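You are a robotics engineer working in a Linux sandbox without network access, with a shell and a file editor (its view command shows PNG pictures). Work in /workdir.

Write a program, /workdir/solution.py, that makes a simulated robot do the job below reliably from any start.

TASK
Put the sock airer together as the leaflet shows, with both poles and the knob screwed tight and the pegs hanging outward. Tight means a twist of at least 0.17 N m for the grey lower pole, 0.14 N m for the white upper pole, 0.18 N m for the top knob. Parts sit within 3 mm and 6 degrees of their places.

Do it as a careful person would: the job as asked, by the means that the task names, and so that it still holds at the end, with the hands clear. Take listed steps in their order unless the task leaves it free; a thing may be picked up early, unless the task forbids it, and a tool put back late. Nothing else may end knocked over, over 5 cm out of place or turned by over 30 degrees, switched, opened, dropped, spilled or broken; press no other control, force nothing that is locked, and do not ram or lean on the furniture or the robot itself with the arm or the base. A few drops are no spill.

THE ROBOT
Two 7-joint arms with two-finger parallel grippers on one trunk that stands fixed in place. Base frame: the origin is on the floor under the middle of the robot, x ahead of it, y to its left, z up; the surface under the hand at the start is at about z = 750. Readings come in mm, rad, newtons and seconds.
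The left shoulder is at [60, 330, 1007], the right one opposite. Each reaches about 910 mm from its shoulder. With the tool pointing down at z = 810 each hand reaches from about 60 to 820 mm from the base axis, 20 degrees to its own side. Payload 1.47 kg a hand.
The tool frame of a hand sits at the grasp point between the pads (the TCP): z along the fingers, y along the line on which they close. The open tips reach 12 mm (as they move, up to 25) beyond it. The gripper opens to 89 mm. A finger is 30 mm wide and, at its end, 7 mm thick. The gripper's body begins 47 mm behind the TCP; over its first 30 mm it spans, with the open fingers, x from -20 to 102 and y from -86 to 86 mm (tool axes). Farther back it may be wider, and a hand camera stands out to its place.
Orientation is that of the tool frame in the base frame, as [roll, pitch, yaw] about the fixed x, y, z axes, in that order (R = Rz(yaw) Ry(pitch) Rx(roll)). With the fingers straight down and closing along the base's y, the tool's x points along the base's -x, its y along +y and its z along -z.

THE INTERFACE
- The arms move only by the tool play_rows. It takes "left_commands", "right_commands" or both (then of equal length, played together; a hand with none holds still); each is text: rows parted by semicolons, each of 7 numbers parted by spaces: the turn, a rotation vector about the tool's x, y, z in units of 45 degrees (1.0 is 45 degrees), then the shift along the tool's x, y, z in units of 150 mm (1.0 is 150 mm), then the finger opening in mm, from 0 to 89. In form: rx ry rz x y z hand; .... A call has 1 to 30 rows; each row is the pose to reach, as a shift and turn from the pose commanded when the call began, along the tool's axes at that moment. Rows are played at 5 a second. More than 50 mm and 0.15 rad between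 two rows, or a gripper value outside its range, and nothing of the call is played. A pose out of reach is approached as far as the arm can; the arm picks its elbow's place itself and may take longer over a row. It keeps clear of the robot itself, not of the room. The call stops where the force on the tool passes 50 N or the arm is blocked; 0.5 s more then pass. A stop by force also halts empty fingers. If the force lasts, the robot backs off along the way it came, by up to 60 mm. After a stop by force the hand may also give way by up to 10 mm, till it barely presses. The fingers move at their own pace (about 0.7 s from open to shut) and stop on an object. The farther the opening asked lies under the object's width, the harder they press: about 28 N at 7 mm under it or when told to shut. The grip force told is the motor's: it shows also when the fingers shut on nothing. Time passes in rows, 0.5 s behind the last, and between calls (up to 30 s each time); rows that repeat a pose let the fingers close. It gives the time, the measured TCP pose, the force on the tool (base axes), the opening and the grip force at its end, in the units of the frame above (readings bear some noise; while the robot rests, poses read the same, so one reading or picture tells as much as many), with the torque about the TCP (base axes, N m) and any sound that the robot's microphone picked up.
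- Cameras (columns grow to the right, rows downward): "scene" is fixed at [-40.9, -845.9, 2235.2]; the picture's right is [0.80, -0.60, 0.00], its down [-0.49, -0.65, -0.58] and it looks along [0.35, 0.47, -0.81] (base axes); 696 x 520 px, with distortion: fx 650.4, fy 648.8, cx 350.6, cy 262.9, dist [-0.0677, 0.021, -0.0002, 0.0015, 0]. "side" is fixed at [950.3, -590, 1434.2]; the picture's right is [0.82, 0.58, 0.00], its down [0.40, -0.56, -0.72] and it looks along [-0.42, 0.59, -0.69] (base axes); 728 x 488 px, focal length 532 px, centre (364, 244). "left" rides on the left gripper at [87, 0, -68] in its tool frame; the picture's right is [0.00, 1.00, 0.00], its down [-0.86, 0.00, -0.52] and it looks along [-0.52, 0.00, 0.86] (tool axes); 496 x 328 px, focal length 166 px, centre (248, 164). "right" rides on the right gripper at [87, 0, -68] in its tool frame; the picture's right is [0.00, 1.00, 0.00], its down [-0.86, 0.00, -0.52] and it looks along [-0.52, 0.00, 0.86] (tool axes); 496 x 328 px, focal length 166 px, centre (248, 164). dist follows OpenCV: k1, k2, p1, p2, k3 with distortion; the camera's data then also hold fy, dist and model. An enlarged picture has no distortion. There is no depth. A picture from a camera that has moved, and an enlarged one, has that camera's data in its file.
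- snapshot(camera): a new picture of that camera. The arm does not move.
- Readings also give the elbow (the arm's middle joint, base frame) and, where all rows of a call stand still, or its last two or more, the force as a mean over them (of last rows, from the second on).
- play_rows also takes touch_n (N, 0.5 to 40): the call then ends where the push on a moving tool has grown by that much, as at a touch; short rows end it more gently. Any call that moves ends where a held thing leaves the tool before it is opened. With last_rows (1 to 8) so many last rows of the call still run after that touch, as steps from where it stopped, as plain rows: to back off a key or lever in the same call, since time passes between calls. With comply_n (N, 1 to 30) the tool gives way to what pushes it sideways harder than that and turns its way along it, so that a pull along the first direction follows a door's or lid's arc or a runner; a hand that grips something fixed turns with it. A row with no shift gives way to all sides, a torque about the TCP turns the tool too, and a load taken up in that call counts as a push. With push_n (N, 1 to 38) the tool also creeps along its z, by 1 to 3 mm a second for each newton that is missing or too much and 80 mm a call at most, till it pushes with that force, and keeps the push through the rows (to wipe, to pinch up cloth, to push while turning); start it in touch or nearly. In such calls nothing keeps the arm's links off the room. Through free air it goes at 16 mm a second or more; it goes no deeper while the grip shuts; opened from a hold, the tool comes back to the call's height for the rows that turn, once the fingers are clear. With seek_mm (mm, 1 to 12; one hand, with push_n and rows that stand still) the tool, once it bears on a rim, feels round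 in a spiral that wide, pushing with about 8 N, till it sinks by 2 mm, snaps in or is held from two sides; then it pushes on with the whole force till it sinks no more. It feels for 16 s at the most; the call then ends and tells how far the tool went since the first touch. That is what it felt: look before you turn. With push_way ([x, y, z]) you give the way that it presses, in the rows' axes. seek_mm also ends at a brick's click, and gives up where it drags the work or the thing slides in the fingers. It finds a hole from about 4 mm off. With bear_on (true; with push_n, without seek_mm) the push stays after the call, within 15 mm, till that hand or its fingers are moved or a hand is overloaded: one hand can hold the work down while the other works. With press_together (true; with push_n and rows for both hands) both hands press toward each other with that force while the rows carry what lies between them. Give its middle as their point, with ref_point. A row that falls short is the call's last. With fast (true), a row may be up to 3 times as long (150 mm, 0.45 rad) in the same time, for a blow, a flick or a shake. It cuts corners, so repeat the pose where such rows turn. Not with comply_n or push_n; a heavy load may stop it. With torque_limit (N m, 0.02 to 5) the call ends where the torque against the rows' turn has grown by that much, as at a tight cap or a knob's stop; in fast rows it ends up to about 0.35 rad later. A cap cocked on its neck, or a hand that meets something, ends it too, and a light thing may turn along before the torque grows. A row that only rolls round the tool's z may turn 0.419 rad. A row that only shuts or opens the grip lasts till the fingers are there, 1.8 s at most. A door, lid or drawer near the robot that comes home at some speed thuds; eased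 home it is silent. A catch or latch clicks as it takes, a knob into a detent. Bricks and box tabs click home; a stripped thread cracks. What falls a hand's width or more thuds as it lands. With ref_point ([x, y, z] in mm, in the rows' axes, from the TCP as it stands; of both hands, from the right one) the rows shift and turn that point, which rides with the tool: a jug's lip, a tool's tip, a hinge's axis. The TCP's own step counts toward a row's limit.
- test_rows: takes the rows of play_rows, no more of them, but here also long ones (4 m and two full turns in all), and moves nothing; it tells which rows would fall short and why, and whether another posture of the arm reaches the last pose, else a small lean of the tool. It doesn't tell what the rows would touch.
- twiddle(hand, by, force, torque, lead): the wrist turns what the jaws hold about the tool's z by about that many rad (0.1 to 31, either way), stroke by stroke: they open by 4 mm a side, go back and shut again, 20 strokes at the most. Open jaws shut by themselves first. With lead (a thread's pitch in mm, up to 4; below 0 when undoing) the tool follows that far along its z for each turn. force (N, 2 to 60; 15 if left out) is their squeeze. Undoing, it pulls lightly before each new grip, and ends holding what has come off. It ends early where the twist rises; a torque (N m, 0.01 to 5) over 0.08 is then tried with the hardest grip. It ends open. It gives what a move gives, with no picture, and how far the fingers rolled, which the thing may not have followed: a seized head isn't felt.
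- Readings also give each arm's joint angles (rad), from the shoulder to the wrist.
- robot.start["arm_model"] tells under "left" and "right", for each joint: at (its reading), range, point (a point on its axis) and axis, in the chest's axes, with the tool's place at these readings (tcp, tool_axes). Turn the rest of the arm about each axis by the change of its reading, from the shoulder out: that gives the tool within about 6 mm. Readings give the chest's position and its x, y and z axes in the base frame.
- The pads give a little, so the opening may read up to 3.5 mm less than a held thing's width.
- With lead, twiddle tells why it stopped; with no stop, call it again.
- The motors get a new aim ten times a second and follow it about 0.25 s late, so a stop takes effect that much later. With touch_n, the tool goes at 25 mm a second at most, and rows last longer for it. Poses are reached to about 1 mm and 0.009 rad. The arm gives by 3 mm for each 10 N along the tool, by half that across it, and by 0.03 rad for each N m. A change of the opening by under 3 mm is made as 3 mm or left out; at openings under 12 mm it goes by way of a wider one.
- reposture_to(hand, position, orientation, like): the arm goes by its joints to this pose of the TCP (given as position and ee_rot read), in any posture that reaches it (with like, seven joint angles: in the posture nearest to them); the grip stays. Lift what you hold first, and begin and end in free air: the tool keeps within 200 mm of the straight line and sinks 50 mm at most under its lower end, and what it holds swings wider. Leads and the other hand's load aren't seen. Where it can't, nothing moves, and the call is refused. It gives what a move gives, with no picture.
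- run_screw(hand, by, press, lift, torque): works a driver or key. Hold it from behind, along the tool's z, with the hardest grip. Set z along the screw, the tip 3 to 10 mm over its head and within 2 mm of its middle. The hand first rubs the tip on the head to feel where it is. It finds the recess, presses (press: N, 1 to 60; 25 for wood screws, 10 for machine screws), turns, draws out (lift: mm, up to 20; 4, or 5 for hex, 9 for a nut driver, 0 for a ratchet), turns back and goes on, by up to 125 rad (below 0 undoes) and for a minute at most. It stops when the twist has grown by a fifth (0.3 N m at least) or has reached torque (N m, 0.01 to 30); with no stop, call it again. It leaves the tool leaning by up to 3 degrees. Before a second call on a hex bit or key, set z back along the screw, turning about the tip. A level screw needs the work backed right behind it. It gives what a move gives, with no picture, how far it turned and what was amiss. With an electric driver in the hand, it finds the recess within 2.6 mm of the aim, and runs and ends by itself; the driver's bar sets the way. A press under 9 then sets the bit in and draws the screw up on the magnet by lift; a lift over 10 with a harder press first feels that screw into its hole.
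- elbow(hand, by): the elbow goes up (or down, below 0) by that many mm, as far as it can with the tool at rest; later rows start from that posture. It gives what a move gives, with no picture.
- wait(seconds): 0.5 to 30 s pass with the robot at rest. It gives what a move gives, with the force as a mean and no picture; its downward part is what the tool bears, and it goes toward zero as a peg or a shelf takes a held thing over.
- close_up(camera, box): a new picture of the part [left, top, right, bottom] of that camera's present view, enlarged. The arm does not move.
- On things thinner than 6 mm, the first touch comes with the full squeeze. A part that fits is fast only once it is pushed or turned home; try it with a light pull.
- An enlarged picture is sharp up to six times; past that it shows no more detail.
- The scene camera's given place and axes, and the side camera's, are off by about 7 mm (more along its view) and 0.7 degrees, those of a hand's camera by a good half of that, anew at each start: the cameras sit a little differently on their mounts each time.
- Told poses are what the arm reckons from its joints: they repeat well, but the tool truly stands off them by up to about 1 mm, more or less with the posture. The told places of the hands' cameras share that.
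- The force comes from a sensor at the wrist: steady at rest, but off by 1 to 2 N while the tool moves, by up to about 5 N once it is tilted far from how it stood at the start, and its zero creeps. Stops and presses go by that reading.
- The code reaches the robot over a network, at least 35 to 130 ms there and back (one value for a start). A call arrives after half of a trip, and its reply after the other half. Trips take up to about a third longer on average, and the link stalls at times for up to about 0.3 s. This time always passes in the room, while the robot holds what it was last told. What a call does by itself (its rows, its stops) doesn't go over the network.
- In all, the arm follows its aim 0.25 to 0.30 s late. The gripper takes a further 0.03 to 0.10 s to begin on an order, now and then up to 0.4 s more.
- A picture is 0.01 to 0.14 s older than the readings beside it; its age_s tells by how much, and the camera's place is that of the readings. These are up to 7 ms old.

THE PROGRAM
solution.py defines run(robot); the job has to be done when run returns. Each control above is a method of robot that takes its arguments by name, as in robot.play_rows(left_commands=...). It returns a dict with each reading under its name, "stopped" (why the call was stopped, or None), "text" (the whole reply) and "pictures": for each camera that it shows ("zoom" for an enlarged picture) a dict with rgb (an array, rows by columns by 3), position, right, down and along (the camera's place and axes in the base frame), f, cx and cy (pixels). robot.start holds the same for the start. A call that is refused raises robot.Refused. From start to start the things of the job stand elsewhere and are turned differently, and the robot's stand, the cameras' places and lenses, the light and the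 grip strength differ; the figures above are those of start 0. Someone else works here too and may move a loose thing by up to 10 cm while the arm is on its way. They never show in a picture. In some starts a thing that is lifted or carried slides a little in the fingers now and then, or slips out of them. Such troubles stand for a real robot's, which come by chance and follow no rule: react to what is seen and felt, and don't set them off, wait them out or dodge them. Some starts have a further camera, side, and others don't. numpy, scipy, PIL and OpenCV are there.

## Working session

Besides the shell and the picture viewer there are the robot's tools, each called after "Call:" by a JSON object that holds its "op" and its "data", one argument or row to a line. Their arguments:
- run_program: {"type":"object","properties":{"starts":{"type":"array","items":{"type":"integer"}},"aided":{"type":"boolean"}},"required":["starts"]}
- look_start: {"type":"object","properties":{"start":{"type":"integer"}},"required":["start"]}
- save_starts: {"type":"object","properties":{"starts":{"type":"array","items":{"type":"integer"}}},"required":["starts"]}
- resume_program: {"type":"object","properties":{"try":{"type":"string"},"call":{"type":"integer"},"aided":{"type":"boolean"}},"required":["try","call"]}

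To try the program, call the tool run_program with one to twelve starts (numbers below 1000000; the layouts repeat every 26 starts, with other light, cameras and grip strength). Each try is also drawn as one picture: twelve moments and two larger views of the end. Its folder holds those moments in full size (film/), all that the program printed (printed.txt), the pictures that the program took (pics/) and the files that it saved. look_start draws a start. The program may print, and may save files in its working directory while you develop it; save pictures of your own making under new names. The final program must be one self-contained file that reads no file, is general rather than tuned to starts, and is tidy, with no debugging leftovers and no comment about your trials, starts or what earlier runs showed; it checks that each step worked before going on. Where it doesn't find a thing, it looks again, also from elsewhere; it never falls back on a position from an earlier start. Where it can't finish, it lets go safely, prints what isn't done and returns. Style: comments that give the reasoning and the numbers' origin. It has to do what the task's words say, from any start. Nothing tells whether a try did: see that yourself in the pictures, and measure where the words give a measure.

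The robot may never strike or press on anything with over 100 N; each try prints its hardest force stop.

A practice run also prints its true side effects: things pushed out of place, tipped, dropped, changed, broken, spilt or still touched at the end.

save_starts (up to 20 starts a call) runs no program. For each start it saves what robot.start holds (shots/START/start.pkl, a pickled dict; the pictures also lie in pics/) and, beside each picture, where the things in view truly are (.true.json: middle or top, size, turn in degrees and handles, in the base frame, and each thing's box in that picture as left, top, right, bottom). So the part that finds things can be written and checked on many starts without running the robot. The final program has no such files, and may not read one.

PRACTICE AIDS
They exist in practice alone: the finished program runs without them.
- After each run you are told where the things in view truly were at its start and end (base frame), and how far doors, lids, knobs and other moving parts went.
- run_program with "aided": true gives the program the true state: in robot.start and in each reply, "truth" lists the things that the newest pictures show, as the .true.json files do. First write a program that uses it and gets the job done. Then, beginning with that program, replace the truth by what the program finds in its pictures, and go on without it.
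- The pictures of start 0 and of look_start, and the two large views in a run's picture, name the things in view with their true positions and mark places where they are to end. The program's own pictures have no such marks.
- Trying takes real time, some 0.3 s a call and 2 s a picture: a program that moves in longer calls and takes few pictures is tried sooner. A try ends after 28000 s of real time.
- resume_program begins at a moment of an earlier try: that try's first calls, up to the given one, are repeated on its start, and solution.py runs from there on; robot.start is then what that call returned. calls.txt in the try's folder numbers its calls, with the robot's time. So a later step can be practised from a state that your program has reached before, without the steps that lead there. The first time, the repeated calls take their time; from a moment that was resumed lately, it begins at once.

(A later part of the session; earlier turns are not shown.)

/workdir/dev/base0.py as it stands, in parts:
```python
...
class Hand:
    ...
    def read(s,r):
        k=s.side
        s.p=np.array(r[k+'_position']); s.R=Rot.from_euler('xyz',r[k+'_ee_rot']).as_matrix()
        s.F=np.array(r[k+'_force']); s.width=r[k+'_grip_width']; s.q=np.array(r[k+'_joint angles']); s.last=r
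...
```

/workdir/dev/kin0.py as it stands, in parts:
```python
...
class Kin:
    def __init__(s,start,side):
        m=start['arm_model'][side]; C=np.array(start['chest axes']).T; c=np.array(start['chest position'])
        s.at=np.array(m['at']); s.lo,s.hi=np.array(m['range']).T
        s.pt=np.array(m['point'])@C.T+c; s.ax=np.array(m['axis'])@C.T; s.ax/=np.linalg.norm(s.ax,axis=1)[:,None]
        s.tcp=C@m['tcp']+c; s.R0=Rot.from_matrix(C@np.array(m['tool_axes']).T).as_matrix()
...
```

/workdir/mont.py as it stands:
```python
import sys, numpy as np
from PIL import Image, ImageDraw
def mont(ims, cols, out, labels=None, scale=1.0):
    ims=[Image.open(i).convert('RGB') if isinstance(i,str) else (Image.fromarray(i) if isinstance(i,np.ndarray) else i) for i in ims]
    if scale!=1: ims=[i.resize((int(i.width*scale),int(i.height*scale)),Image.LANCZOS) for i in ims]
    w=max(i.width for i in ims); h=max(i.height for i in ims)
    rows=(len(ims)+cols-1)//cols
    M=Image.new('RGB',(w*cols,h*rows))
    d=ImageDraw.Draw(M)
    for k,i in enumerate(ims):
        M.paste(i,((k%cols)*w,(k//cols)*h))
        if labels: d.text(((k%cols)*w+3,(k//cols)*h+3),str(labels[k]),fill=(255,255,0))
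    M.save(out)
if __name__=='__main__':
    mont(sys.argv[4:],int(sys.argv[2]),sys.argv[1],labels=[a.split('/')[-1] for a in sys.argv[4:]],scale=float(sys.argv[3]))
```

View /workdir/pics/a.png

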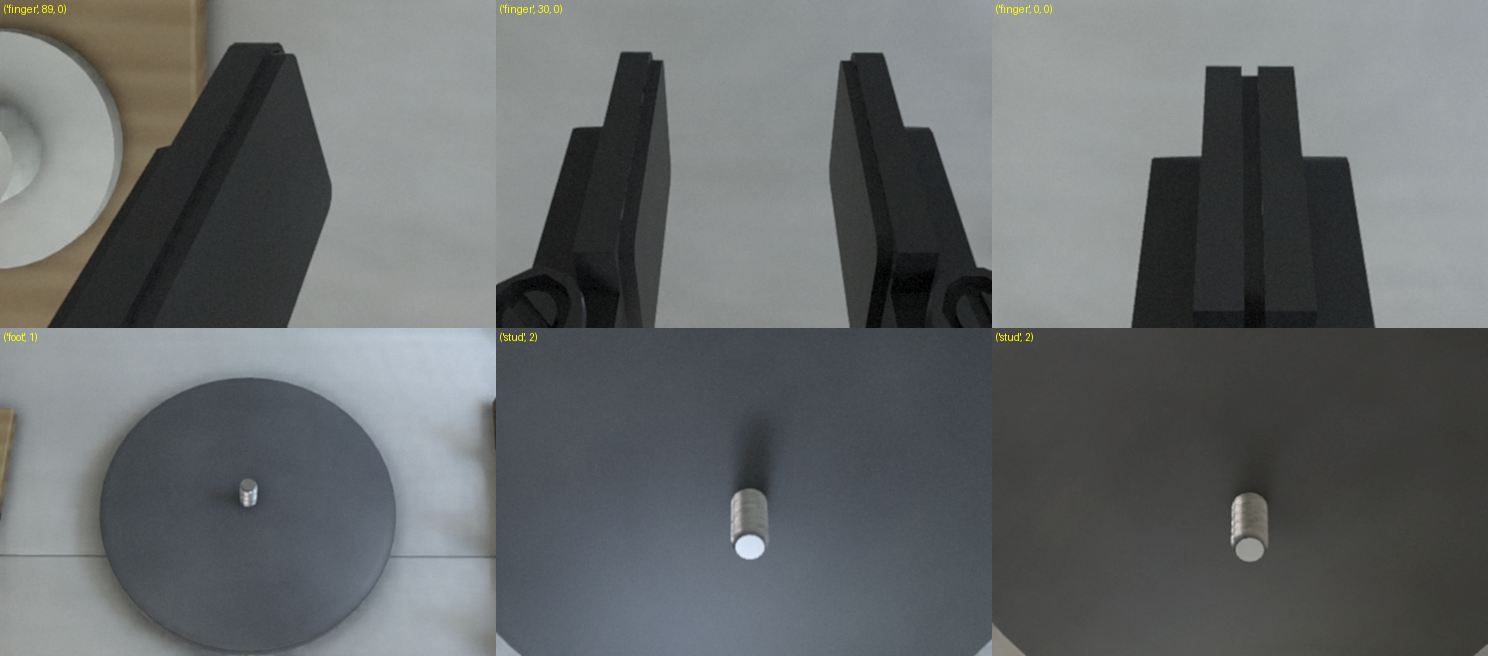

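```bash
mkdir -p /workdir/src && cd /workdir; cat > src/a_geom.py <<'EOF'
import itertools

import cv2
import numpy as np
from scipy.spatial.transform import Rotation

cv2.setNumThreads(1)

# ----------------------------------------------------------------------------------------
# Poses: 4 x 4 matrices, in mm.
# ----------------------------------------------------------------------------------------
DEG = np.pi / 180
X, Y, Z = np.eye(3)


def pose(p=(0, 0, 0), R=None):
    T = np.eye(4)
    T[:3, 3] = p
    if R is not None:
        T[:3, :3] = R
    return T


def shift(x=0.0, y=0.0, z=0.0):
    return pose((x, y, z))


def turn(vector):
    return pose(R=cv2.Rodrigues(np.asarray(vector, float))[0])


def turn_of(T):
    return Rotation.from_matrix(T[:3, :3]).as_rotvec()


def inv(T):
    return pose(-T[:3, :3].T @ T[:3, 3], T[:3, :3].T)


def apply(T, points):
    return np.asarray(points, float) @ T[:3, :3].T + T[:3, 3]


def norm(v):
    return np.sqrt(np.sum(np.square(v), axis=-1))


def unit(v):
    return np.asarray(v, float) / (norm(v)[..., None] + 1e-12)


def dot(a, b):
    return np.sum(a * b, axis=-1)


def cross(a, b):
    """np.cross without its overhead, which would dominate the inner loops."""
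    return a[..., (1, 2, 0)] * b[..., (2, 0, 1)] - a[..., (2, 0, 1)] * b[..., (1, 2, 0)]


def angle(a, b):
    return np.arccos(np.clip(dot(unit(a), unit(b)), -1, 1))


def wrap(a, period=2 * np.pi):
    return (a + period / 2) % period - period / 2


def heading(T):
    return np.arctan2(T[1, 0], T[0, 0])


def frame_zy(p, z, y):
    """The pose at p with that z axis, and with its y axis as near to y as can be."""
    z = unit(z)
    x = unit(cross(np.asarray(y, float), z))
    return pose(p, np.column_stack([x, cross(z, x), z]))


def swing(a, b):
    """The shortest turn that takes direction a to direction b."""
    return turn(unit(cross(a, b) + 1e-9 * X) * angle(a, b))


def between(A, B, share):
    T = A @ turn(turn_of(inv(A) @ B) * share)
    T[:3, 3] += (B[:3, 3] - A[:3, 3]) * share
    return T


def apart(A, B):
    """Distance and angle between two poses."""
    return norm(A[:3, 3] - B[:3, 3]), norm(turn_of(inv(A) @ B))


def ramp(v, low, high):
    return np.clip((v - low) / (high - low), 0, 1)


def circle(n):
    a = (np.arange(n) + 0.5) * 2 * np.pi / n
    return np.column_stack([np.cos(a), np.sin(a), np.zeros(n)])


# ----------------------------------------------------------------------------------------
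# Shapes: convex blocks (for hiding and clearance) and points along edges (for measuring).
# ----------------------------------------------------------------------------------------
class Shape:
    def __init__(self, name, tint=None, step=2.0):
        self.name, self.tint, self.step = name, tint, step
        self.blocks = []    # (corners, face normals, face offsets)
        self.tubes = []     # (radius, z0, z1) of round sides, whose outline depends on the view
        self.edges = []     # rows of point, tangent, the two faces' normals, radius of rounding

    def edge(self, points, tangent, face1, face2, rounding=0.0):
        points, tangent, face1, face2 = np.broadcast_arrays(points, tangent, face1, face2)
        core = points - rounding * (face1 + face2) / (1 + dot(face1, face2))[:, None]
        self.edges.append(np.column_stack([core, tangent, face1, face2, np.full(len(core), rounding)]))
        return self

    def line(self, a, b, face1, face2, rounding=0.0):
        a, b = np.asarray(a, float), np.asarray(b, float)
        length, n = norm(b - a), int(norm(b - a) / self.step + 0.71)
        along = rounding + (np.arange(n) + 0.5) / max(n, 1) * (length - 2 * rounding)
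        return self.edge(a + along[:, None] * unit(b - a), unit(b - a), face1, face2, rounding)

    def ring(self, radius, z, up, out=1, rounding=0.0):
        """A circular edge between a face that looks up or down and one that looks out or in."""
        way = circle(max(16, 4 * int(radius / self.step + 0.71)))
        return self.edge(way * radius + z * Z, cross(Z, way), up * Z, out * way, rounding)

    def prism(self, outline, low, high, T=np.eye(4), rounding=0.0, edges=True):
        """A convex outline, counter-clockwise in T's x and y, drawn out along T's z."""
        outline, up = np.asarray(outline, float), T[:3, 2]
        under, over = (apply(T, np.column_stack([outline, np.full(len(outline), z)])) for z in (low, high))
        sides = unit(cross(np.roll(under, -1, 0) - under, up))
        self.blocks.append((np.vstack([under, over]), np.vstack([sides, up, -up]),
                            np.r_[dot(sides, under), up @ over[0], -up @ under[0]]))
        for i in range(len(outline) if edges else 0):
            self.line(under[i - 1], under[i], sides[i - 1], -up, rounding)
            self.line(over[i - 1], over[i], sides[i - 1], up, rounding)
            if sides[i - 1] @ sides[i] < 0.8:
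                self.line(under[i], over[i], sides[i - 1], sides[i], rounding)
        return self

    def box(self, x0, x1, y0, y1, z0, z1, **more):
        (x0, x1), (y0, y1) = sorted((x0, x1)), sorted((y0, y1))
        return self.prism([(x0, y0), (x1, y0), (x1, y1), (x0, y1)], z0, z1, **more)

    def tube(self, radius, z0, z1, rounding=0.0):
        self.tubes.append((radius, z0 + rounding, z1 - rounding))
        return self.ring(radius, z0, -1, 1, rounding).ring(radius, z1, 1, 1, rounding)

    def drum(self, radius, z0, z1, rounding=0.0):
        outline = circle(8 if radius < 6 else 12 if radius < 20 else 24)[:, :2] * radius
        return self.prism(outline, z0, z1, edges=False).tube(radius, z0, z1, rounding)

    def done(self):
        self.corners = np.vstack([b[0] for b in self.blocks])
        self.normals = np.vstack([b[1] for b in self.blocks]).astype(np.float32)
        self.offsets = np.concatenate([b[2] for b in self.blocks]).astype(np.float32)
        self.firsts = np.cumsum([0] + [len(b[2]) for b in self.blocks[:-1]])
        self.low, self.high = self.corners.min(0), self.corners.max(0)
        self.middle = (self.low + self.high) / 2
        self.radius = norm(self.corners - self.middle).max()
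        e = np.vstack(self.edges + [np.empty((0, 13))])
        # Where two blocks join, their edges lie on or in each other and do not show.
        sharp = e[:, :3] + e[:, 12:] * (e[:, 6:9] + e[:, 9:12]) / (1 + dot(e[:, 6:9], e[:, 9:12]))[:, None]
        free = np.ones(len(e), bool)
        for a, b in ((e[:, 6:9], e[:, 9:12]), (e[:, 9:12], e[:, 6:9])):
            free &= self.distance(sharp + 0.15 * a - 0.1 * b) > 0
        self.edges = e[free]
        return self

    def distance(self, points):
        """Distance of points from the shape, below 0 inside; too short, if anything, at corners."""
        if not len(points):
            return np.empty(0)
        over = self.normals @ points.T.astype(np.float32) - self.offsets[:, None]
        return np.maximum.reduceat(over, self.firsts).min(0)

    def crosses(self, eye, points, until=1.0, grow=0.0):
        """Whether the rays from eye through points meet the shape within that share of their way."""
        gap = (self.offsets + grow - self.normals @ eye).astype(np.float32)[:, None]
        rate = self.normals @ (points - eye).T.astype(np.float32)
        rate[rate == 0] = 1e-9
        at = gap / rate
        enter = np.maximum.reduceat(np.where(rate < 0, at, 0), self.firsts)
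        leave = np.minimum.reduceat(np.where(rate > 0, at, until), self.firsts)
        return (enter < leave).any(0)

    def outline(self, eye):
        """Edge points that show from eye: place, tangent, outward way, whether on the silhouette."""
        e = self.edges
        core, tangent, face1, face2 = e[:, :3], e[:, 3:6], e[:, 6:9], e[:, 9:12]
        sight = unit(eye - core)
        front1, front2 = dot(face1, sight), dot(face2, sight)
        out = unit(cross(tangent, sight))
        out *= np.sign(dot(out, face1 + face2) + 1e-9)[:, None]
        contour = (front1 > 0) != (front2 > 0)
        # A crease next to a face seen nearly edge on cannot be told from the contour beside it.
        shown = (contour | (np.minimum(front1, front2) > 0.2)) & (np.abs(dot(tangent, sight)) < 0.96)
        places = [core + e[:, 12:] * np.where(contour[:, None], out, unit(face1 + face2))]
        tangents, outs, contours, shows = [tangent], [out], [contour], [shown]
        far = max(norm(eye[:2]), 1e-6)
        for (radius, z0, z1), side in itertools.product(self.tubes, (-1, 1)):
            a = np.arctan2(eye[1], eye[0]) + side * np.arccos(min(1, radius / far))
            way, n = np.array([np.cos(a), np.sin(a), 0]), int((z1 - z0) / min(self.step, 2) + 0.71)
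            places.append(way * radius + np.outer(z0 + (np.arange(n) + 0.5) * (z1 - z0) / max(n, 1), Z))
            tangents.append(np.tile(Z, (n, 1)))
            outs.append(np.tile(way, (n, 1)))
            contours.append(np.ones(n, bool))
            shows.append(np.full(n, far > radius and far > 0.2 * norm(eye)))
        places, tangents, outs, contours, shown = map(np.concatenate, (places, tangents, outs, contours, shows))
        beside = (places + 0.9 * outs * contours[:, None] + 1.5 * unit(eye - places))[shown]
        outer = contours.copy()
        outer[shown] &= ~self.crosses(eye, beside, until=9.0)
        shown[shown] = ~self.crosses(eye, beside)
        return places, tangents, outs, outer, shown


class Frame:
    """A pose that a fit may adjust."""

    def __init__(self, T):
        self.T = np.array(T, float)


class Body(Frame):
    """A shape at a pose: in the base frame, or in that of a carrier (a hand)."""

    def __init__(self, shape, T, carrier=None):
        super().__init__(T)
        self.shape, self.carrier = shape, carrier
        self.quality = 0.0

    @property
    def world(self):
        return self.T if self.carrier is None else self.carrier.T @ self.T

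    @property
    def middle(self):
        return apply(self.world, self.shape.middle)

    def distance(self, points, far=40.0):
        local = apply(inv(self.world), points)
        near = ((local > self.shape.low - far) & (local < self.shape.high + far)).all(1)
        d = np.full(len(local), far)
        d[near] = np.minimum(far, self.shape.distance(local[near]))
        return d

    def hides(self, eye, points, grow=1.0):
        sight, to_middle = points - eye, self.middle - eye
        share = np.clip(sight @ to_middle / dot(sight, sight), 0, 1)
        hidden = norm(sight * share[:, None] - to_middle) < self.shape.radius + grow
        if hidden.any():
            back = inv(self.world)
            short = points[hidden] - unit(sight[hidden]) * 4 * grow
            hidden[hidden] = self.shape.crosses(apply(back, eye), apply(back, short), grow=grow)
        return hidden


EOF
cat > src/c_vision.py <<'EOF'
# ----------------------------------------------------------------------------------------
# Measuring: the shapes' edges are fitted to the edges in pictures.
# ----------------------------------------------------------------------------------------
def tint_of(rgb, tint):
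    """How much white-balanced colours are like a part of that tint, and unlike what it lies on."""
    r, g, b = (rgb[..., i] + 4.0 for i in range(3))
    if tint == "orange":        # green is about half of red; on the wooden boards, three quarters
        return ramp(1 - g / r, 0.31, 0.40) * ramp(r, 22, 34)
    if tint == "teal":
        return ramp(1 - r / g, 0.22, 0.40) * ramp(g / b, 0.75, 0.88) * ramp(g, 14, 24)
    if tint == "blue":
        return ramp(1 - r / b, 0.28, 0.42) * ramp(b / g, 1.15, 1.30) * ramp(b, 20, 32)
    return 0.8 * (np.log(b) if tint == "white" else -np.log(r))


class View:
    """A picture, with the pose of the hand (station) and of the camera on that hand (mount)."""

    def __init__(self, picture, station, mount, gains=1.0, own=()):
        self.rgb, self.gains = picture["rgb"], np.float32(gains)
        self.f, self.centre = picture["f"], np.array([picture["cx"], picture["cy"]]) - 0.5
        self.size = np.array(self.rgb.shape[1::-1])
        self.station, self.mount, self.own = station, mount, list(own)
        self.smooth = cv2.GaussianBlur(self.rgb.astype(np.float32), (0, 0), 0.9) * self.gains

    @property
    def camera(self):
        return self.station.T @ self.mount.T

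    @property
    def eye(self):
        return self.camera[:3, 3]

    def project(self, points):
        c = apply(inv(self.camera), points)
        return self.centre + self.f * c[..., :2] / np.maximum(c[..., 2:], 1.0)

    def inside(self, pixels, border=2):
        return ((pixels > border) & (pixels < self.size - 1 - border)).all(-1)

    def ray(self, pixels):
        xy = (np.asarray(pixels, float) - self.centre) / self.f
        return unit(np.concatenate([xy, np.ones_like(xy[..., :1])], -1)) @ self.camera[:3, :3].T

    def on_level(self, pixels, z):
        way = self.ray(pixels)
        return self.eye + way * (z - self.eye[2]) / np.minimum(way[..., 2:], -1e-3)

    def hidden(self, points, others=()):
        eye, hidden = self.eye, np.zeros(len(points), bool)
        for body in [*self.own, *others]:
            hidden |= body.hides(eye, points)
        return hidden


def sample(image, pixels):
    return cv2.remap(image, pixels.astype(np.float32), None, cv2.INTER_LINEAR, borderMode=cv2.BORDER_REPLICATE)


def find_edges(body, view, reach, others):
    """Looks for each visible edge point of body within reach (mm) across its expected place.

    Gives the points, the pixels that a mm's shift of each moves it across its edge, how many
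    pixels off the edge was found, a weight (0: none found), and whether it is on the silhouette.
    """
    W, C = body.world, view.camera
    places, tangents, outs, outer, shown = body.shape.outline(apply(inv(W), C[:3, 3]))
    points = apply(W, places)
    pixels = view.project(points)
    shown &= view.inside(pixels, 4)
    shown[shown] = ~view.hidden(points[shown], [o for o in others if o is not body])
    points, pixels, outer = points[shown], pixels[shown], outer[shown]
    if not len(points):
        return None
    along = unit(view.project(points + 0.1 * tangents[shown] @ W[:3, :3].T) - pixels)
    across = along[:, ::-1] * (1, -1)
    across *= np.sign(dot(across, view.project(points + 0.1 * outs[shown] @ W[:3, :3].T) - pixels))[:, None]
    c = apply(inv(C), points)
    scale = view.f / c[:, 2]
    lever = np.column_stack([across, -dot(across, c[:, :2]) / c[:, 2]]) * scale[:, None] @ C[:3, :3].T

    span = max(2.0, reach * np.median(scale))
    steps = np.arange(-int(span) - 4, int(span) + 5)
    strip = pixels[:, None] + across[:, None] * steps[:, None]
    colours = sum(sample(view.smooth, strip + along[:, None] * k) for k in (-1.5, 0, 1.5)) / 3
    change = norm(colours[:, 3:-1] - colours[:, 1:-3])
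    contrast = change / (colours[:, 2:-2].mean(-1) + 25)
    tint = tint_of(colours, body.shape.tint)
    fall = np.clip(tint[:, :-4] - tint[:, 4:], 0, 0.6) * outer[:, None]
    peak = (change[:, 1:-1] >= change[:, :-2]) & (change[:, 1:-1] > change[:, 2:]) & (contrast[:, 1:-1] > 0.03)
    strength = (np.minimum(contrast, 0.2) * (1 + 10 * fall))[:, 1:-1] * peak
    best = np.argmax(strength * np.exp(-np.square(steps[3:-3] / span)), 1)
    rows = np.arange(len(best))
    before, top, after = (change[rows, best + k] for k in range(3))
    off = steps[3:-3][best] + np.clip(0.5 * (before - after) / (before - 2 * top + after - 1e-6), -0.5, 0.5)
    weight = ramp(strength[rows, best], 0.02, 0.12) * np.where(outer, 1.0, 0.4)
    body.shown, body.across = shown, across  #DEV
    return points, lever, off, weight, outer


def fit(bodies, views, free, reaches=(6, 4, 2.5, 1.5, 1, 0.7), others=()):
    """Adjusts frames by least squares till the bodies' edges lie on those in the views.

    free maps each frame to how far off it may be: (rad, mm), or six values for its own axes.
    Each body's quality becomes the share of its visible edges that were found in their place.
    """
    slots = {frame: slice(6 * i, 6 * i + 6) for i, frame in enumerate(free)}
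    began = {frame: inv(frame.T) for frame in free}
    prior = np.concatenate([np.repeat(s, 6 // len(s)) for s in free.values()] + [[]]) ** -2.0
    for reach in (*reaches, None):
        drift = np.concatenate([np.r_[turn_of(began[f] @ f.T), (began[f] @ f.T)[:3, 3]] for f in free] + [[]])
        A, b = np.diag(prior), -prior * drift
        for body in bodies:
            hits, seen = 0.0, 0.0
            for view in views:
                found = find_edges(body, view, reach or 0.7, [*bodies, *others])
                if found is None:
                    continue
                points, lever, off, weight, outer = found
                per_mm = norm(lever)
                hits += np.sum(np.where(outer, 1, 0.4) * (weight > 0.05) * (np.abs(off) < 0.8 + 0.3 * per_mm))
                seen += np.sum(np.where(outer, 1, 0.4))
                if reach is None:
                    continue
                # Neighbouring points share their errors, so each counts as good to 0.4 mm only.
                weight = weight / (1 + np.square(off / (0.3 + 0.3 * reach * per_mm))) ** 2
                weight /= np.square(0.4 * per_mm) + 0.5
                J = np.zeros((len(off), len(b)))
                for frame, W, sign in ((body, body.world, 1), (view.station, view.station.T, -1),
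                                       (view.mount, view.camera, -1),
                                       (body.carrier, body.carrier and body.carrier.T, 1)):
                    if frame in slots:
                        R = W[:3, :3]
                        J[:, slots[frame]] += sign * np.hstack([cross(points - W[:3, 3], lever) @ R, lever @ R])
                A += J.T @ (J * weight[:, None])
                b += J.T @ (weight * off)
            body.quality, body.seen = hits / (seen + 5), seen
        if reach is not None and free:
            step = np.linalg.solve(A, b)
            for frame, slot in slots.items():
                frame.T = frame.T @ pose(step[slot][3:]) @ turn(step[slot][:3])
    return min(body.quality for body in bodies)


EOF
cat > dev/tools.py <<'EOF'
import sys,glob,pickle,time,os,json
sys.path.insert(0,'/workdir')
import mont
for _f in sorted(glob.glob('/workdir/src/[a-y]_*.py')): exec(compile(open(_f).read(),_f,'exec'))
np.set_printoptions(precision=2,suppress=True,linewidth=170)
NOM=pose((86.6,0,-67.5),np.array([[0,1,0],[-.8555,0,-.5178],[-.5178,0,.8555]]).T)
NOM[:3,:3]=Rotation.from_matrix(NOM[:3,:3]).as_matrix()
def told(pic): return pose(pic['position'],Rotation.from_matrix(np.column_stack([pic['right'],pic['down'],pic['along']])).as_matrix())
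def draw(view,bodies,others=(),k=1,crop=False,gamma=.8):
    im=(255*(view.rgb/255)**gamma).astype('uint8')
    im=cv2.resize(im,None,fx=k,fy=k,interpolation=cv2.INTER_CUBIC); allp=[]
    for b in bodies:
        r=find_edges(b,view,.7,[*bodies,*others])
        if r is None: continue
        pts,lever,off,w,outer=r
        for p,o,ww,l in zip((view.project(pts)+.5)*k-.5,off,w,norm(lever)):
            ok=ww>.05 and abs(o)<.8+.3*l
            cv2.circle(im,(int(p[0]*16),int(p[1]*16)),12 if k>1 else 6,(0,255,0) if ok else (255,0,255),-1,cv2.LINE_AA,4); allp.append(p)
    if crop and allp:
        a=np.maximum(0,np.min(allp,0)-15).astype(int); b=(np.max(allp,0)+15).astype(int); im=im[a[1]:b[1],a[0]:b[0]]
    return im
def fit_shape(make,par,groups,iters=6,sig=None,reach0=2.5):
    """groups: list of (bodies, views, free, others). Schur-marginalised GN on shape params"""
    par=dict(par); keys=list(par); p0=np.array([par[k] for k in keys])
    for it in range(iters):
        reach=max(.7,reach0*.65**it)
        H=np.diag([1/(sig or {}).get(k,1.5)**2 for k in keys]); g=-H@(np.array([par[k] for k in keys])-p0); cache={}; res=[]
        for bodies,views,free,others in groups:
            for b in bodies:
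                if hasattr(b,'arg'):
                    if b.arg not in cache: cache[b.arg]=[make(b.arg,**par)]+[make(b.arg,**{**par,k:par[k]+1e-3}) for k in keys]
                    b.shape=cache[b.arg][0]
            for f in free:
                if not hasattr(f,'T00'): f.T00=f.T.copy()
            slots={f:slice(6*i,6*i+6) for i,f in enumerate(free)}; n=6*len(free); m=len(keys)
            prior=np.concatenate([np.repeat(s,6//len(s)) for s in free.values()]+[[]])**-2.
            drift=np.concatenate([np.r_[turn_of(inv(f.T00)@f.T),(inv(f.T00)@f.T)[:3,3]] for f in free]+[[]])
            A=np.diag(np.r_[prior,np.zeros(m)]); bb=np.r_[-prior*drift,np.zeros(m)]
            for body in bodies:
                for view in getattr(body,'views',views):
                    r=find_edges(body,view,reach,others)
                    if r is None: continue
                    pts,lever,off,w,outer=r; pm=norm(lever); res+=list((off/pm)[w>.3])
                    w=w/(1+(off/(.3+.3*reach*pm))**2)**2/((.4*pm)**2+.5)
                    J=np.zeros((len(off),n+m))
                    for frame,W,sign in ((body,body.world,1),(view.station,view.station.T,-1),(view.mount,view.camera,-1),(body.carrier,body.carrier and body.carrier.T,1)):
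                        if frame in slots: J[:,slots[frame]]+=sign*np.hstack([cross(pts-W[:3,3],lever)@W[:3,:3],lever@W[:3,:3]])
                    if hasattr(body,'arg'):
                        eye=apply(inv(body.world),view.eye)
                        for j,sh in enumerate(cache[body.arg][1:]):
                            sh.crosses=lambda e,p,until=1:np.zeros(len(p),bool)
                            P=sh.outline(eye)[0]
                            if len(P)==len(body.shown): J[:,n+j]=np.clip(dot(apply(body.world,P[body.shown])-pts,lever)/1e-3,-5*pm,5*pm)
                    A+=J.T@(J*w[:,None]); bb+=J.T@(w*off)
            Ai=np.linalg.inv(A[:n,:n]) if n else np.zeros((0,0))
            H+=A[n:,n:]-A[n:,:n]@Ai@A[:n,n:]; g+=bb[n:]-A[n:,:n]@Ai@bb[:n]
            bodies[0]._sol=(Ai,A[:n,n:],bb[:n],slots)
        d=np.linalg.solve(H,g)
        for k,v in zip(keys,d): par[k]+=v
        for bodies,*_ in groups:
            Ai,B,b1,slots=bodies[0]._sol; st=Ai@(b1-B@d)
            for f,s in slots.items(): f.T=f.T@pose(st[s][3:])@turn(st[s][:3])
    print('med res %.3f'%np.median(np.abs(res)),', '.join('%s=%.2f(%.2f)'%(k,par[k],s) for k,s in zip(keys,np.sqrt(np.diag(np.linalg.inv(H))))))
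    return par
EOF
cat > /tmp/cal.py <<'EOF'
exec(open('/workdir/dev/tools.py').read())
def mk(arg,R=75,h=16,rho=1.,r=4,top=34,rs=1.): return Shape('foot','dark',3).drum(R,0,h,rho).drum(r,h-1,top,rs).done()
for mode in ('cam','tool'):
  groups=[]
  for s in (0,1,3,4,5,10,11):
    P=pickle.load(open(f'runs/006_start{s}/data.pkl','rb'))
    c=[t for t in P['truth'].values() if 'foot' in t['name']][0]['centre']
    foot=Body(mk(0),shift(c[0],c[1],750)); foot.arg=0; foot.c=c
    views=[]; free={foot:(1e-4,1e-4,1e-4,10,10,.01)}; M={}
    for side in('left','right'):
        M[side]=Frame(NOM); free[M[side]]=(.01,4)
        for d in P['data']:
            if d['side']==side and d['tag'][0] in('foot','stud'):
                if d['tag'][0]=='foot':
                    st=Frame(told(d['pic'])@inv(NOM) if mode=='cam' else pose(d['p'],d['R'])); free[st]=(1e-4,.4); st.st=1
                views.append(View(d['pic'],st,M[side]))
    for f in free: f.T00=f.T.copy()
    fit([foot],views,free,reaches=(10,8,6,4,2,1,1))
    groups.append(([foot],views,free,[])); foot.M=M
  par=fit_shape(mk,dict(R=75,h=16,rho=1.,r=4,top=34,rs=1.),groups,iters=5)
  for (foot,),views,free,_ in groups:
    dev=np.array([f.T[:3,3]-f.T00[:3,3] for f in free if hasattr(f,'st')])
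    print(mode,foot.T[:2,3]-foot.c[:2],'q%.2f'%foot.quality,'st rms',dev.std(0),*[np.r_[(m.T-NOM)[:3,3],turn_of(inv(NOM)@m.T)/DEG] for m in foot.M.values()])
EOF
time python3 /tmp/cal.py
```

```text
med res 0.060 R=74.91(0.10), h=13.41(0.18), rho=2.08(0.15), r=4.09(0.02), top=32.69(0.15), rs=2.03(0.13)
cam [ 0.3  -0.07] q0.96 st rms [0.22 0.21 0.12] [ 2.31 -2.1  -2.11 -0.1  -0.39 -0.09] [-1.03  1.43  5.4   0.24 -0.32  0.13]
cam [0.79 0.3 ] q0.95 st rms [0.27 0.53 0.12] [ 1.91 -2.33  1.45 -0.07  0.45 -0.51] [ 0.24  0.52  1.29 -0.19 -0.07  0.12]
cam [0.7  0.75] q0.95 st rms [0.22 0.41 0.14] [ 3.28 -0.62 -2.6   0.35 -0.19 -0.35] [ 2.93 -1.96  2.61 -0.24  0.21  0.33]
cam [0.25 0.46] q0.94 st rms [0.26 0.29 0.11] [-3.2   2.21  5.28 -0.26  0.23 -0.24] [ 3.86  4.18 -0.71  0.26 -0.01 -0.2 ]
cam [-0.7   0.21] q0.95 st rms [0.2  0.28 0.13] [-1.45  2.75  1.81  0.1  -0.17 -0.07] [-0.48  0.95  2.62 -0.16  0.   -0.13]
cam [-0.5  -0.24] q0.95 st rms [0.35 0.59 0.21] [-2.18 -0.73 -2.78  0.66  0.15 -0.36] [ 2.36  1.5  -4.56 -0.04 -0.08 -0.5 ]
cam [0.07 1.15] q0.94 st rms [0.28 0.29 0.13] [-1.68 -4.54 -0.08 -0.11  0.3  -0.51] [-1.52  1.56 -1.59  0.18 -0.05  0.25]
med res 0.062 R=75.08(0.10), h=13.80(0.15), rho=2.22(0.10), r=4.09(0.02), top=33.00(0.14), rs=1.99(0.13)
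tool [0.1  0.14] q0.95 st rms [0.35 0.29 0.23] [ 2.86 -2.37 -2.25 -0.13 -0.43  0.15] [-0.62  1.29  4.36  0.31 -0.24 -0.  ]
tool [0.32 0.39] q0.94 st rms [0.26 0.28 0.19] [ 2.31 -1.79  1.09 -0.05  0.36 -0.2 ] [ 0.73  0.39  0.02 -0.08 -0.08 -0.01]
tool [0.54 0.31] q0.95 st rms [0.27 0.35 0.27] [ 3.23 -0.35 -2.46  0.41 -0.23 -0.2 ] [ 3.41 -2.07  1.82 -0.28  0.23  0.23]
tool [0.15 0.51] q0.94 st rms [0.29 0.2  0.18] [-3.26  2.49  4.72 -0.15  0.23 -0.26] [ 4.18  4.4  -1.67  0.32 -0.07 -0.19]
tool [-0.21  0.76] q0.95 st rms [0.25 0.21 0.23] [-0.87  2.86  2.01  0.01 -0.17 -0.05] [ 0.05  0.62  1.56 -0.14  0.11 -0.36]
tool [-0.75 -0.66] q0.95 st rms [0.3  0.43 0.21] [-1.78 -0.36 -2.75  0.6   0.06 -0.15] [ 2.83  2.23 -5.47 -0.04 -0.31 -0.13]
tool [0.12 0.38] q0.95 st rms [0.25 0.42 0.26] [-1.5  -4.64 -0.27 -0.02  0.38 -0.57] [-1.42  1.74 -2.74  0.25 -0.1   0.32]
real	0m8.518s
user	0m16.147s
sys	0m0.429s
```

```bash
cd /workdir; sed -i '1i import os; os.environ["OPENBLAS_NUM_THREADS"]="1"' dev/tools.py; cat > /tmp/cal.py <<'EOF'
exec(open('/workdir/dev/tools.py').read())
def tip(w): return np.sqrt(55**2-(w/2-9)**2)-29.9
P0=dict(R=75,h=14,rho=2.,rb=2.,r=4,rt=3.1,ch=1.5,fx=16,f0=2,f1=6,fr=.3,px=15,pz=1,bx=10,by=12,bz=7,dz=0,p0=0)
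def mk(arg,R,h,rho,rb,r,rt,ch,fx,f0,f1,fr,px,pz,bx,by,bz,dz,p0):
    if arg=='foot':
        s=Shape('foot','dark',3).prism(circle(24)[:,:2]*R,0,h,edges=False).ring(R,0,-1,1,rb).ring(R,h,1,1,rho).prism(circle(8)[:,:2]*r,h,33,edges=False).ring(rt,34,1)
        s.tubes.append((r,h+1,32)); return s.done()
    s=Shape('f','dark',1.5); t=tip(arg)+dz; w=arg/2
    for k in (-1,1):
        s.box(-fx,fx,k*(w+f0),k*(w+f1),t-37,t,rounding=fr).box(-px,px,k*(w+p0),k*(w+3),t-36,t-pz).box(-bx,bx,k*(w+5),k*(w+by),t-40,t-bz)
    return s.done()
for mode in ('cam','tool','avg'):
  groups=[]
  for s in (0,1,3,4,5,10,11):
    P=pickle.load(open(f'runs/006_start{s}/data.pkl','rb'))
    c=[t for t in P['truth'].values() if 'foot' in t['name']][0]['centre']
    foot=Body(mk('foot',**P0),shift(c[0],c[1],750)); foot.arg='foot'; foot.c=c; foot.s=s
    views=[]; free={foot:(1e-4,1e-4,1e-4,10,10,.3)}; M={}; B=[foot]
    for side in('left','right'):
        M[side]=Frame(NOM); free[M[side]]=(.005,2.5)
        for d in P['data']:
            if d['side']!=side: continue
            T=between(told(d['pic'])@inv(NOM),pose(d['p'],d['R']),dict(cam=0,tool=1,avg=.5)[mode])
            if d['tag'][0] in('foot','stud'):
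                if d['tag'][0]=='foot': st=Frame(T); free[st]=(1e-4,.4); st.st=1
                views.append(View(d['pic'],st,M[side]))
            if d['tag'][0]=='finger':
                f=Body(mk(d['w'],**P0),np.eye(4),Frame(T)); f.arg=d['w']; f.views=[View(d['pic'],f.carrier,M[side])]; B.append(f)
    for f in free: f.T00=f.T.copy()
    fit([foot],views,free,reaches=(10,8,6,4,2,1,1))
    groups.append((B,views,free,[])); foot.M=M
  par=fit_shape(mk,P0,groups,iters=8,reach0=2,sig=dict(dz=.2,p0=.1))
  out={}
  for (foot,*F),views,free,_ in groups:
    dev=np.array([f.T[:3,3]-f.T00[:3,3] for f in free if hasattr(f,'st')])
    if mode=='avg': print(foot.T[:3,3]-[*foot.c[:2],750],'st rms',dev.std(0),*[np.r_[(m.T-NOM)[:3,3],turn_of(inv(NOM)@m.T)/DEG] for m in foot.M.values()])
    out[foot.s]={k:m.T for k,m in foot.M.items()}; foot.dev=dev
  print(mode,np.vstack([g[0][0].dev for g in groups]).std(0))
pickle.dump(out,open('dev/mounts6.pkl','wb'))
B,views,_,_=groups[3]
mont.mont([draw(b.views[0],[b]) for b in B[1:5]]+[draw(v,[B[0]]) for v in views[4:6]],3,'pics/a.png')
EOF
time python3 /tmp/cal.py
```

```text
med res 0.060 R=74.94(0.05), h=13.40(0.13), rho=1.74(0.18), rb=2.77(0.21), r=4.09(0.02), rt=2.96(0.02), ch=1.50(1.50), fx=15.96(0.09), f0=2.34(0.07), f1=5.92(0.03), fr=-1.93(0.15), px=14.70(0.04), pz=2.10(0.07), bx=9.70(0.07), by=12.76(0.02), bz=7.40(0.13), dz=0.53(0.13), p0=0.15(0.02)
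cam [0.22 0.41 0.29]
med res 0.052 R=74.86(0.05), h=13.57(0.12), rho=1.82(0.18), rb=2.97(0.21), r=4.09(0.02), rt=2.96(0.02), ch=1.50(1.50), fx=15.78(0.13), f0=2.22(0.09), f1=6.12(0.03), fr=0.45(0.21), px=14.69(0.04), pz=1.61(0.09), bx=9.71(0.07), by=12.75(0.03), bz=7.07(0.14), dz=0.25(0.14), p0=0.15(0.02)
tool [0.24 0.34 0.26]
med res 0.056 R=74.91(0.05), h=13.48(0.13), rho=1.79(0.18), rb=2.88(0.21), r=4.09(0.02), rt=2.96(0.02), ch=1.50(1.50), fx=15.70(0.11), f0=2.38(0.08), f1=6.02(0.03), fr=-0.76(0.19), px=14.71(0.04), pz=1.98(0.08), bx=9.68(0.07), by=12.76(0.02), bz=7.37(0.14), dz=0.48(0.13), p0=0.15(0.02)
[0.08 0.03 0.46] st rms [0.2  0.13 0.15] [ 2.   -2.25 -2.93  0.03 -0.41  0.14] [-1.32  1.31  4.24  0.39 -0.26 -0.03]
[0.48 0.35 0.09] st rms [0.13 0.44 0.12] [ 1.74 -2.2   1.14  0.    0.41 -0.2 ] [ 0.29  0.86  0.55 -0.1  -0.13  0.01]
[0.5  0.51 0.44] st rms [0.18 0.33 0.26] [ 2.64 -0.59 -3.    0.49 -0.18 -0.29] [ 2.38 -1.8   1.15 -0.06  0.18  0.3 ]
[0.12 0.48 0.26] st rms [0.18 0.19 0.18] [-3.45  2.17  4.97 -0.18  0.26 -0.28] [ 3.51  4.27 -1.78  0.4  -0.03 -0.16]
[-0.51  0.46  0.12] st rms [0.12 0.21 0.29] [-1.5   2.75  2.04  0.08 -0.15  0.01] [-0.45  0.99  1.67 -0.09  0.02 -0.2 ]
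[-0.69 -0.48  0.11] st rms [0.23 0.48 0.27] [-2.77 -0.52 -2.85  0.74  0.11 -0.35] [ 2.2   1.73 -5.38  0.04 -0.17 -0.29]
[ 0.13  0.78 -0.38] st rms [0.22 0.37 0.23] [-1.67 -4.18  0.68 -0.11  0.25 -0.27] [-1.73  1.69 -1.96  0.24 -0.08  0.27]
avg [0.19 0.33 0.22]
real	0m52.657s
user	0m52.030s
sys	0m0.572s
```

View /workdir/pics/a.png

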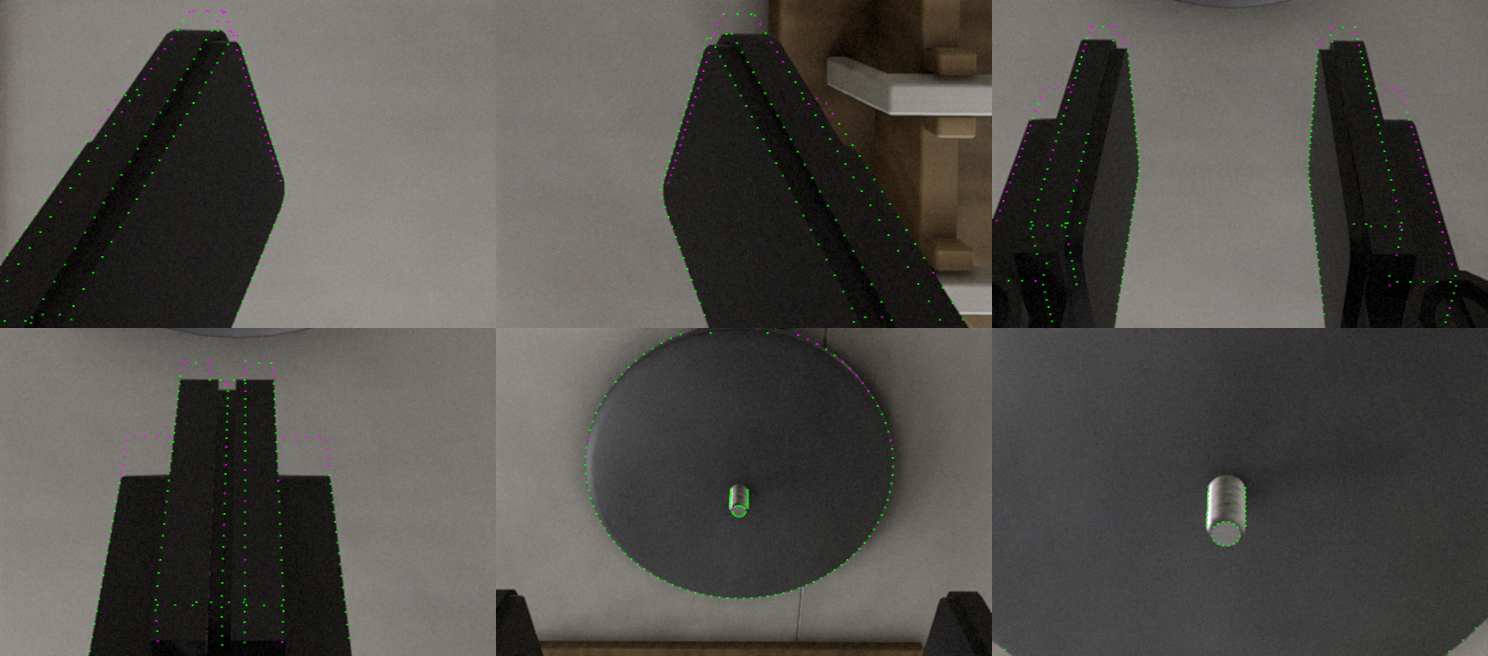

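```bash
cd /workdir; python3 - <<'EOF'
s=open('/tmp/cal.py').read()
s=s.replace("""        s.box(-fx,fx,k*(w+f0),k*(w+f1),t-37,t,rounding=fr).box(-px,px,k*(w+p0),k*(w+3),t-36,t-pz).box(-bx,bx,k*(w+5),k*(w+by),t-40,t-bz)
""","""        s.box(-10,10,k*(w+1),k*(w+3),t-30,t-8,edges=False)
        s.line((-11,k*(w+p0),t-pz),(11,k*(w+p0),t-pz),Z,-k*Y).line((-px,k*(w+p0),t-30),(-px,k*(w+p0),t-5),-X,-k*Y)
        s.line((16,k*(w+f1),t-13),(16,k*(w+f1),t-5),X,k*Y)
        s.step=.5; s.line((16-fr,k*(w+2.6),t-fr),(16-fr,k*(w+5.4),t-fr),X,Z); s.step=1.5
""").replace("fr=.3","fr=1.4").replace("for mode in ('cam','tool','avg')","for mode in ('avg',)")
open('/tmp/cal.py','w').write(s)
EOF
python3 /tmp/cal.py | cut -c1-400
cat >> dev/tools.py <<'EOF'
def load6(s):
    P=pickle.load(open(f'/workdir/runs/006_start{s}/data.pkl','rb')); M={k:Frame(T) for k,T in pickle.load(open('/workdir/dev/mounts6.pkl','rb'))[s].items()}
    st={}; G={}
    for d in P['data']:
        if d['side'] not in G:
            px=d['pic']['rgb'][40:200,100:400].reshape(-1,3).astype(float); px=px[(px.min(1)>.72*px.max(1))&(px.mean(1)>60)]; c=np.median(px/px.mean(1)[:,None],0); G[d['side']]=1/c
        k=(d['side'],tuple(d['p']))
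        if k not in st: st[k]=Frame(between(told(d['pic'])@inv(NOM),pose(d['p'],d['R']),.5))
        d['mk']=lambda d=d,k=k:View(d['pic'],st[k],M[d['side']],G[d['side']])
    P['G']=G
    return P
EOF
cat > /tmp/sh.py <<'EOF'
exec(open('/workdir/dev/tools.py').read())
def hub(arg,R=40,h=28,w=4.5,ri=12,rh=4.5,d=12,p0=18,p1=26):
    s=Shape('hub','teal',2).prism(circle(24)[:,:2]*R,0,h,edges=False).ring(R,0,-1).ring(rh,h,1,-1); s.tubes.append((R,0,14))
    for k in range(6):
        T=turn(Z*k*60*DEG); u,v=T[:3,0],T[:3,1]
        for sg in (-1,1): s.line(u*13+v*sg*w+h*Z,u*39+v*sg*w+h*Z,Z,-sg*v)
        s.line(u*ri-v*4+h*Z,u*ri+v*4+h*Z,Z,u)
        a=(k*60+np.linspace(9,51,12))*DEG; way=np.column_stack([np.cos(a),np.sin(a),0*a]); s.edge(way*R+h*Z,cross(Z,way),Z,way)
    return s.done()
def disc(arg,R=34,t=4,r=14,h=16,rh=4.5): return Shape('disc','white',2).drum(R,0,t).drum(r,t,h).ring(rh,h,1,-1).done()
def dish(arg,R=61,Rb=60,ri=59,h=18,t=2,rh=4.5,rf=57):
    s=Shape('dish','blue',3).prism(circle(24)[:,:2]*56,0,t,edges=False).ring(Rb,0,-1).ring(R,h,1).ring(ri,h,1,-1).ring(rh,t,1,-1)
    for k in range(18): s.box(57.5,59,-10,10,0,h,T=turn(Z*k*20*DEG),edges=False)
    return s.done()
def arm(arg,x0=-4,x1=103,w=4,h=12,hx0=-3.9,hx1=3,hw=3.9,hd=16,px=99,pw=3,ph=15,rho=1):
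    return Shape('arm','white',2).box(x0,x1,-w,w,0,h,rounding=rho).box(hx0,hx1,-hw,hw,-hd,1,rounding=rho).box(px-pw,px+pw,-pw,pw,h-1,h+ph,rounding=rho).done()
import inspect
defs=lambda f:{k:float(v.default) for k,v in inspect.signature(f).parameters.items() if k!='arg'}
if __name__=='__main__':
  PP=[load6(s) for s in (0,1,4,10,11)]; ims=[]
  for name,mk in (('hub',hub),('disc',disc),('dish',dish),('arm',arm)):
    groups=[]; sh=mk(0)
    for P in PP:
        for key,t in P['truth'].items():
            if not t['name'].endswith(name) or t['tilt']>0: continue
            T=pose(t['centre'])@turn(Z*t['yaw']*DEG)@pose(-sh.middle); b=Body(sh,T); b.arg=0; b.t=t
            views=[d['mk']() for d in P['data'] if d['tag'][:2]==('part',key) or (name=='arm' and d['tag'][0]=='arms2')]
            views=[v for v in views if v.inside(v.project(b.middle),40)]
            if len(views)<2: continue
            free={b:(.05,3)}; fit([b],views,free,reaches=(3,2,1))
            if name!='arm': free.update({v.station:(1e-4,.3) for v in views})
            groups.append(([b],views,free,[]))
    print(name,len(groups)); par=fit_shape(mk,defs(mk),groups,iters=6)
    print(' dpos',np.mean([g[0][0].middle-g[0][0].t['centre'] for g in groups],0),np.std([g[0][0].middle-g[0][0].t['centre'] for g in groups],0))
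    B,V,_,_=groups[1]; ims+=[draw(v,B) for v in V[:1+(name in('arm','dish'))]]
  mont.mont(ims,3,'pics/a.png')
EOF
time python3 /tmp/sh.py
```

```text
med res 0.051 R=74.84(0.07), h=13.55(0.12), rho=1.82(0.18), rb=2.88(0.21), r=4.09(0.02), rt=2.95(0.02), ch=1.50(1.50), fx=16.00(1.50), f0=2.00(1.50), f1=6.06(0.03), fr=1.10(0.11), px=14.58(0.15), pz=1.19(0.27), bx=10.00(1.50), by=12.00(1.50), bz=7.00(1.50), dz=-0.05(0.19), p0=0.12(0.02)
[0.09 0.02 0.36] st rms [0.19 0.12 0.16] [ 2.14 -2.32 -2.49 -0.03 -0.39  0.12] [-1.22  1.33  4.64  0.34 -0.27 -0.01]
[ 0.5   0.34 -0.03] st rms [0.12 0.42 0.13] [ 1.85 -2.27  1.59 -0.05  0.43 -0.23] [ 0.36  0.9   0.96 -0.15 -0.14  0.02]
[0.5  0.52 0.36] st rms [0.18 0.32 0.26] [ 2.79 -0.54 -2.58  0.43 -0.19 -0.3 ] [ 2.43 -1.83  1.53 -0.1   0.19  0.31]
[0.13 0.49 0.16] st rms [0.18 0.2  0.19] [-3.29  2.21  5.42 -0.25  0.25 -0.28] [ 3.56  4.32 -1.39  0.36 -0.05 -0.16]
[-0.49  0.47 -0.03] st rms [0.13 0.2  0.29] [-1.35  2.8   2.55  0.02 -0.17  0.  ] [-0.51  1.01  2.05 -0.11  0.01 -0.19]
[-0.68 -0.47  0.07] st rms [0.24 0.46 0.24] [-2.47 -0.48 -2.48  0.66  0.1  -0.33] [ 2.3   1.78 -5.01 -0.   -0.18 -0.28]
[ 0.16  0.78 -0.53] st rms [0.23 0.35 0.24] [-1.46 -4.3   1.23 -0.19  0.28 -0.31] [-1.76  1.73 -1.59  0.22 -0.09  0.28]
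avg [0.19 0.32 0.23]
hub 5
med res 0.036 R=40.01(0.03), h=27.85(0.15), w=4.50(1.50), ri=12.00(1.50), rh=4.50(1.50), d=12.00(1.50), p0=18.00(1.50), p1=26.00(1.50)
 dpos [-0.15  0.17 -0.26] [0.28 0.22 0.41]
disc 4
med res 0.046 R=34.05(0.04), t=1.42(0.31), r=14.03(0.05), h=13.39(0.32), rh=4.50(1.50)
 dpos [-0.15 -0.19  0.8 ] [0.38 0.25 0.59]
dish 5
med res 0.069 R=61.07(0.05), Rb=60.01(0.12), ri=59.00(1.50), h=17.76(0.33), t=2.00(1.50), rh=4.50(1.50), rf=57.00(1.50)
 dpos [-0.14  0.12 -0.31] [0.41 0.32 0.71]
arm 10
med res 0.118 x0=-3.30(0.55), x1=103.18(0.55), w=3.90(0.03), h=9.47(0.12), hx0=-3.50(0.55), hx1=2.40(0.55), hw=3.78(0.07), hd=18.38(0.29), px=97.50(0.55), pw=2.79(0.05), ph=14.80(0.16), rho=0.18(0.15)
 dpos [-0.17  0.29  0.63] [0.3  0.47 0.32]
real	0m3.659s
user	0m3.429s
sys	0m0.228s
```

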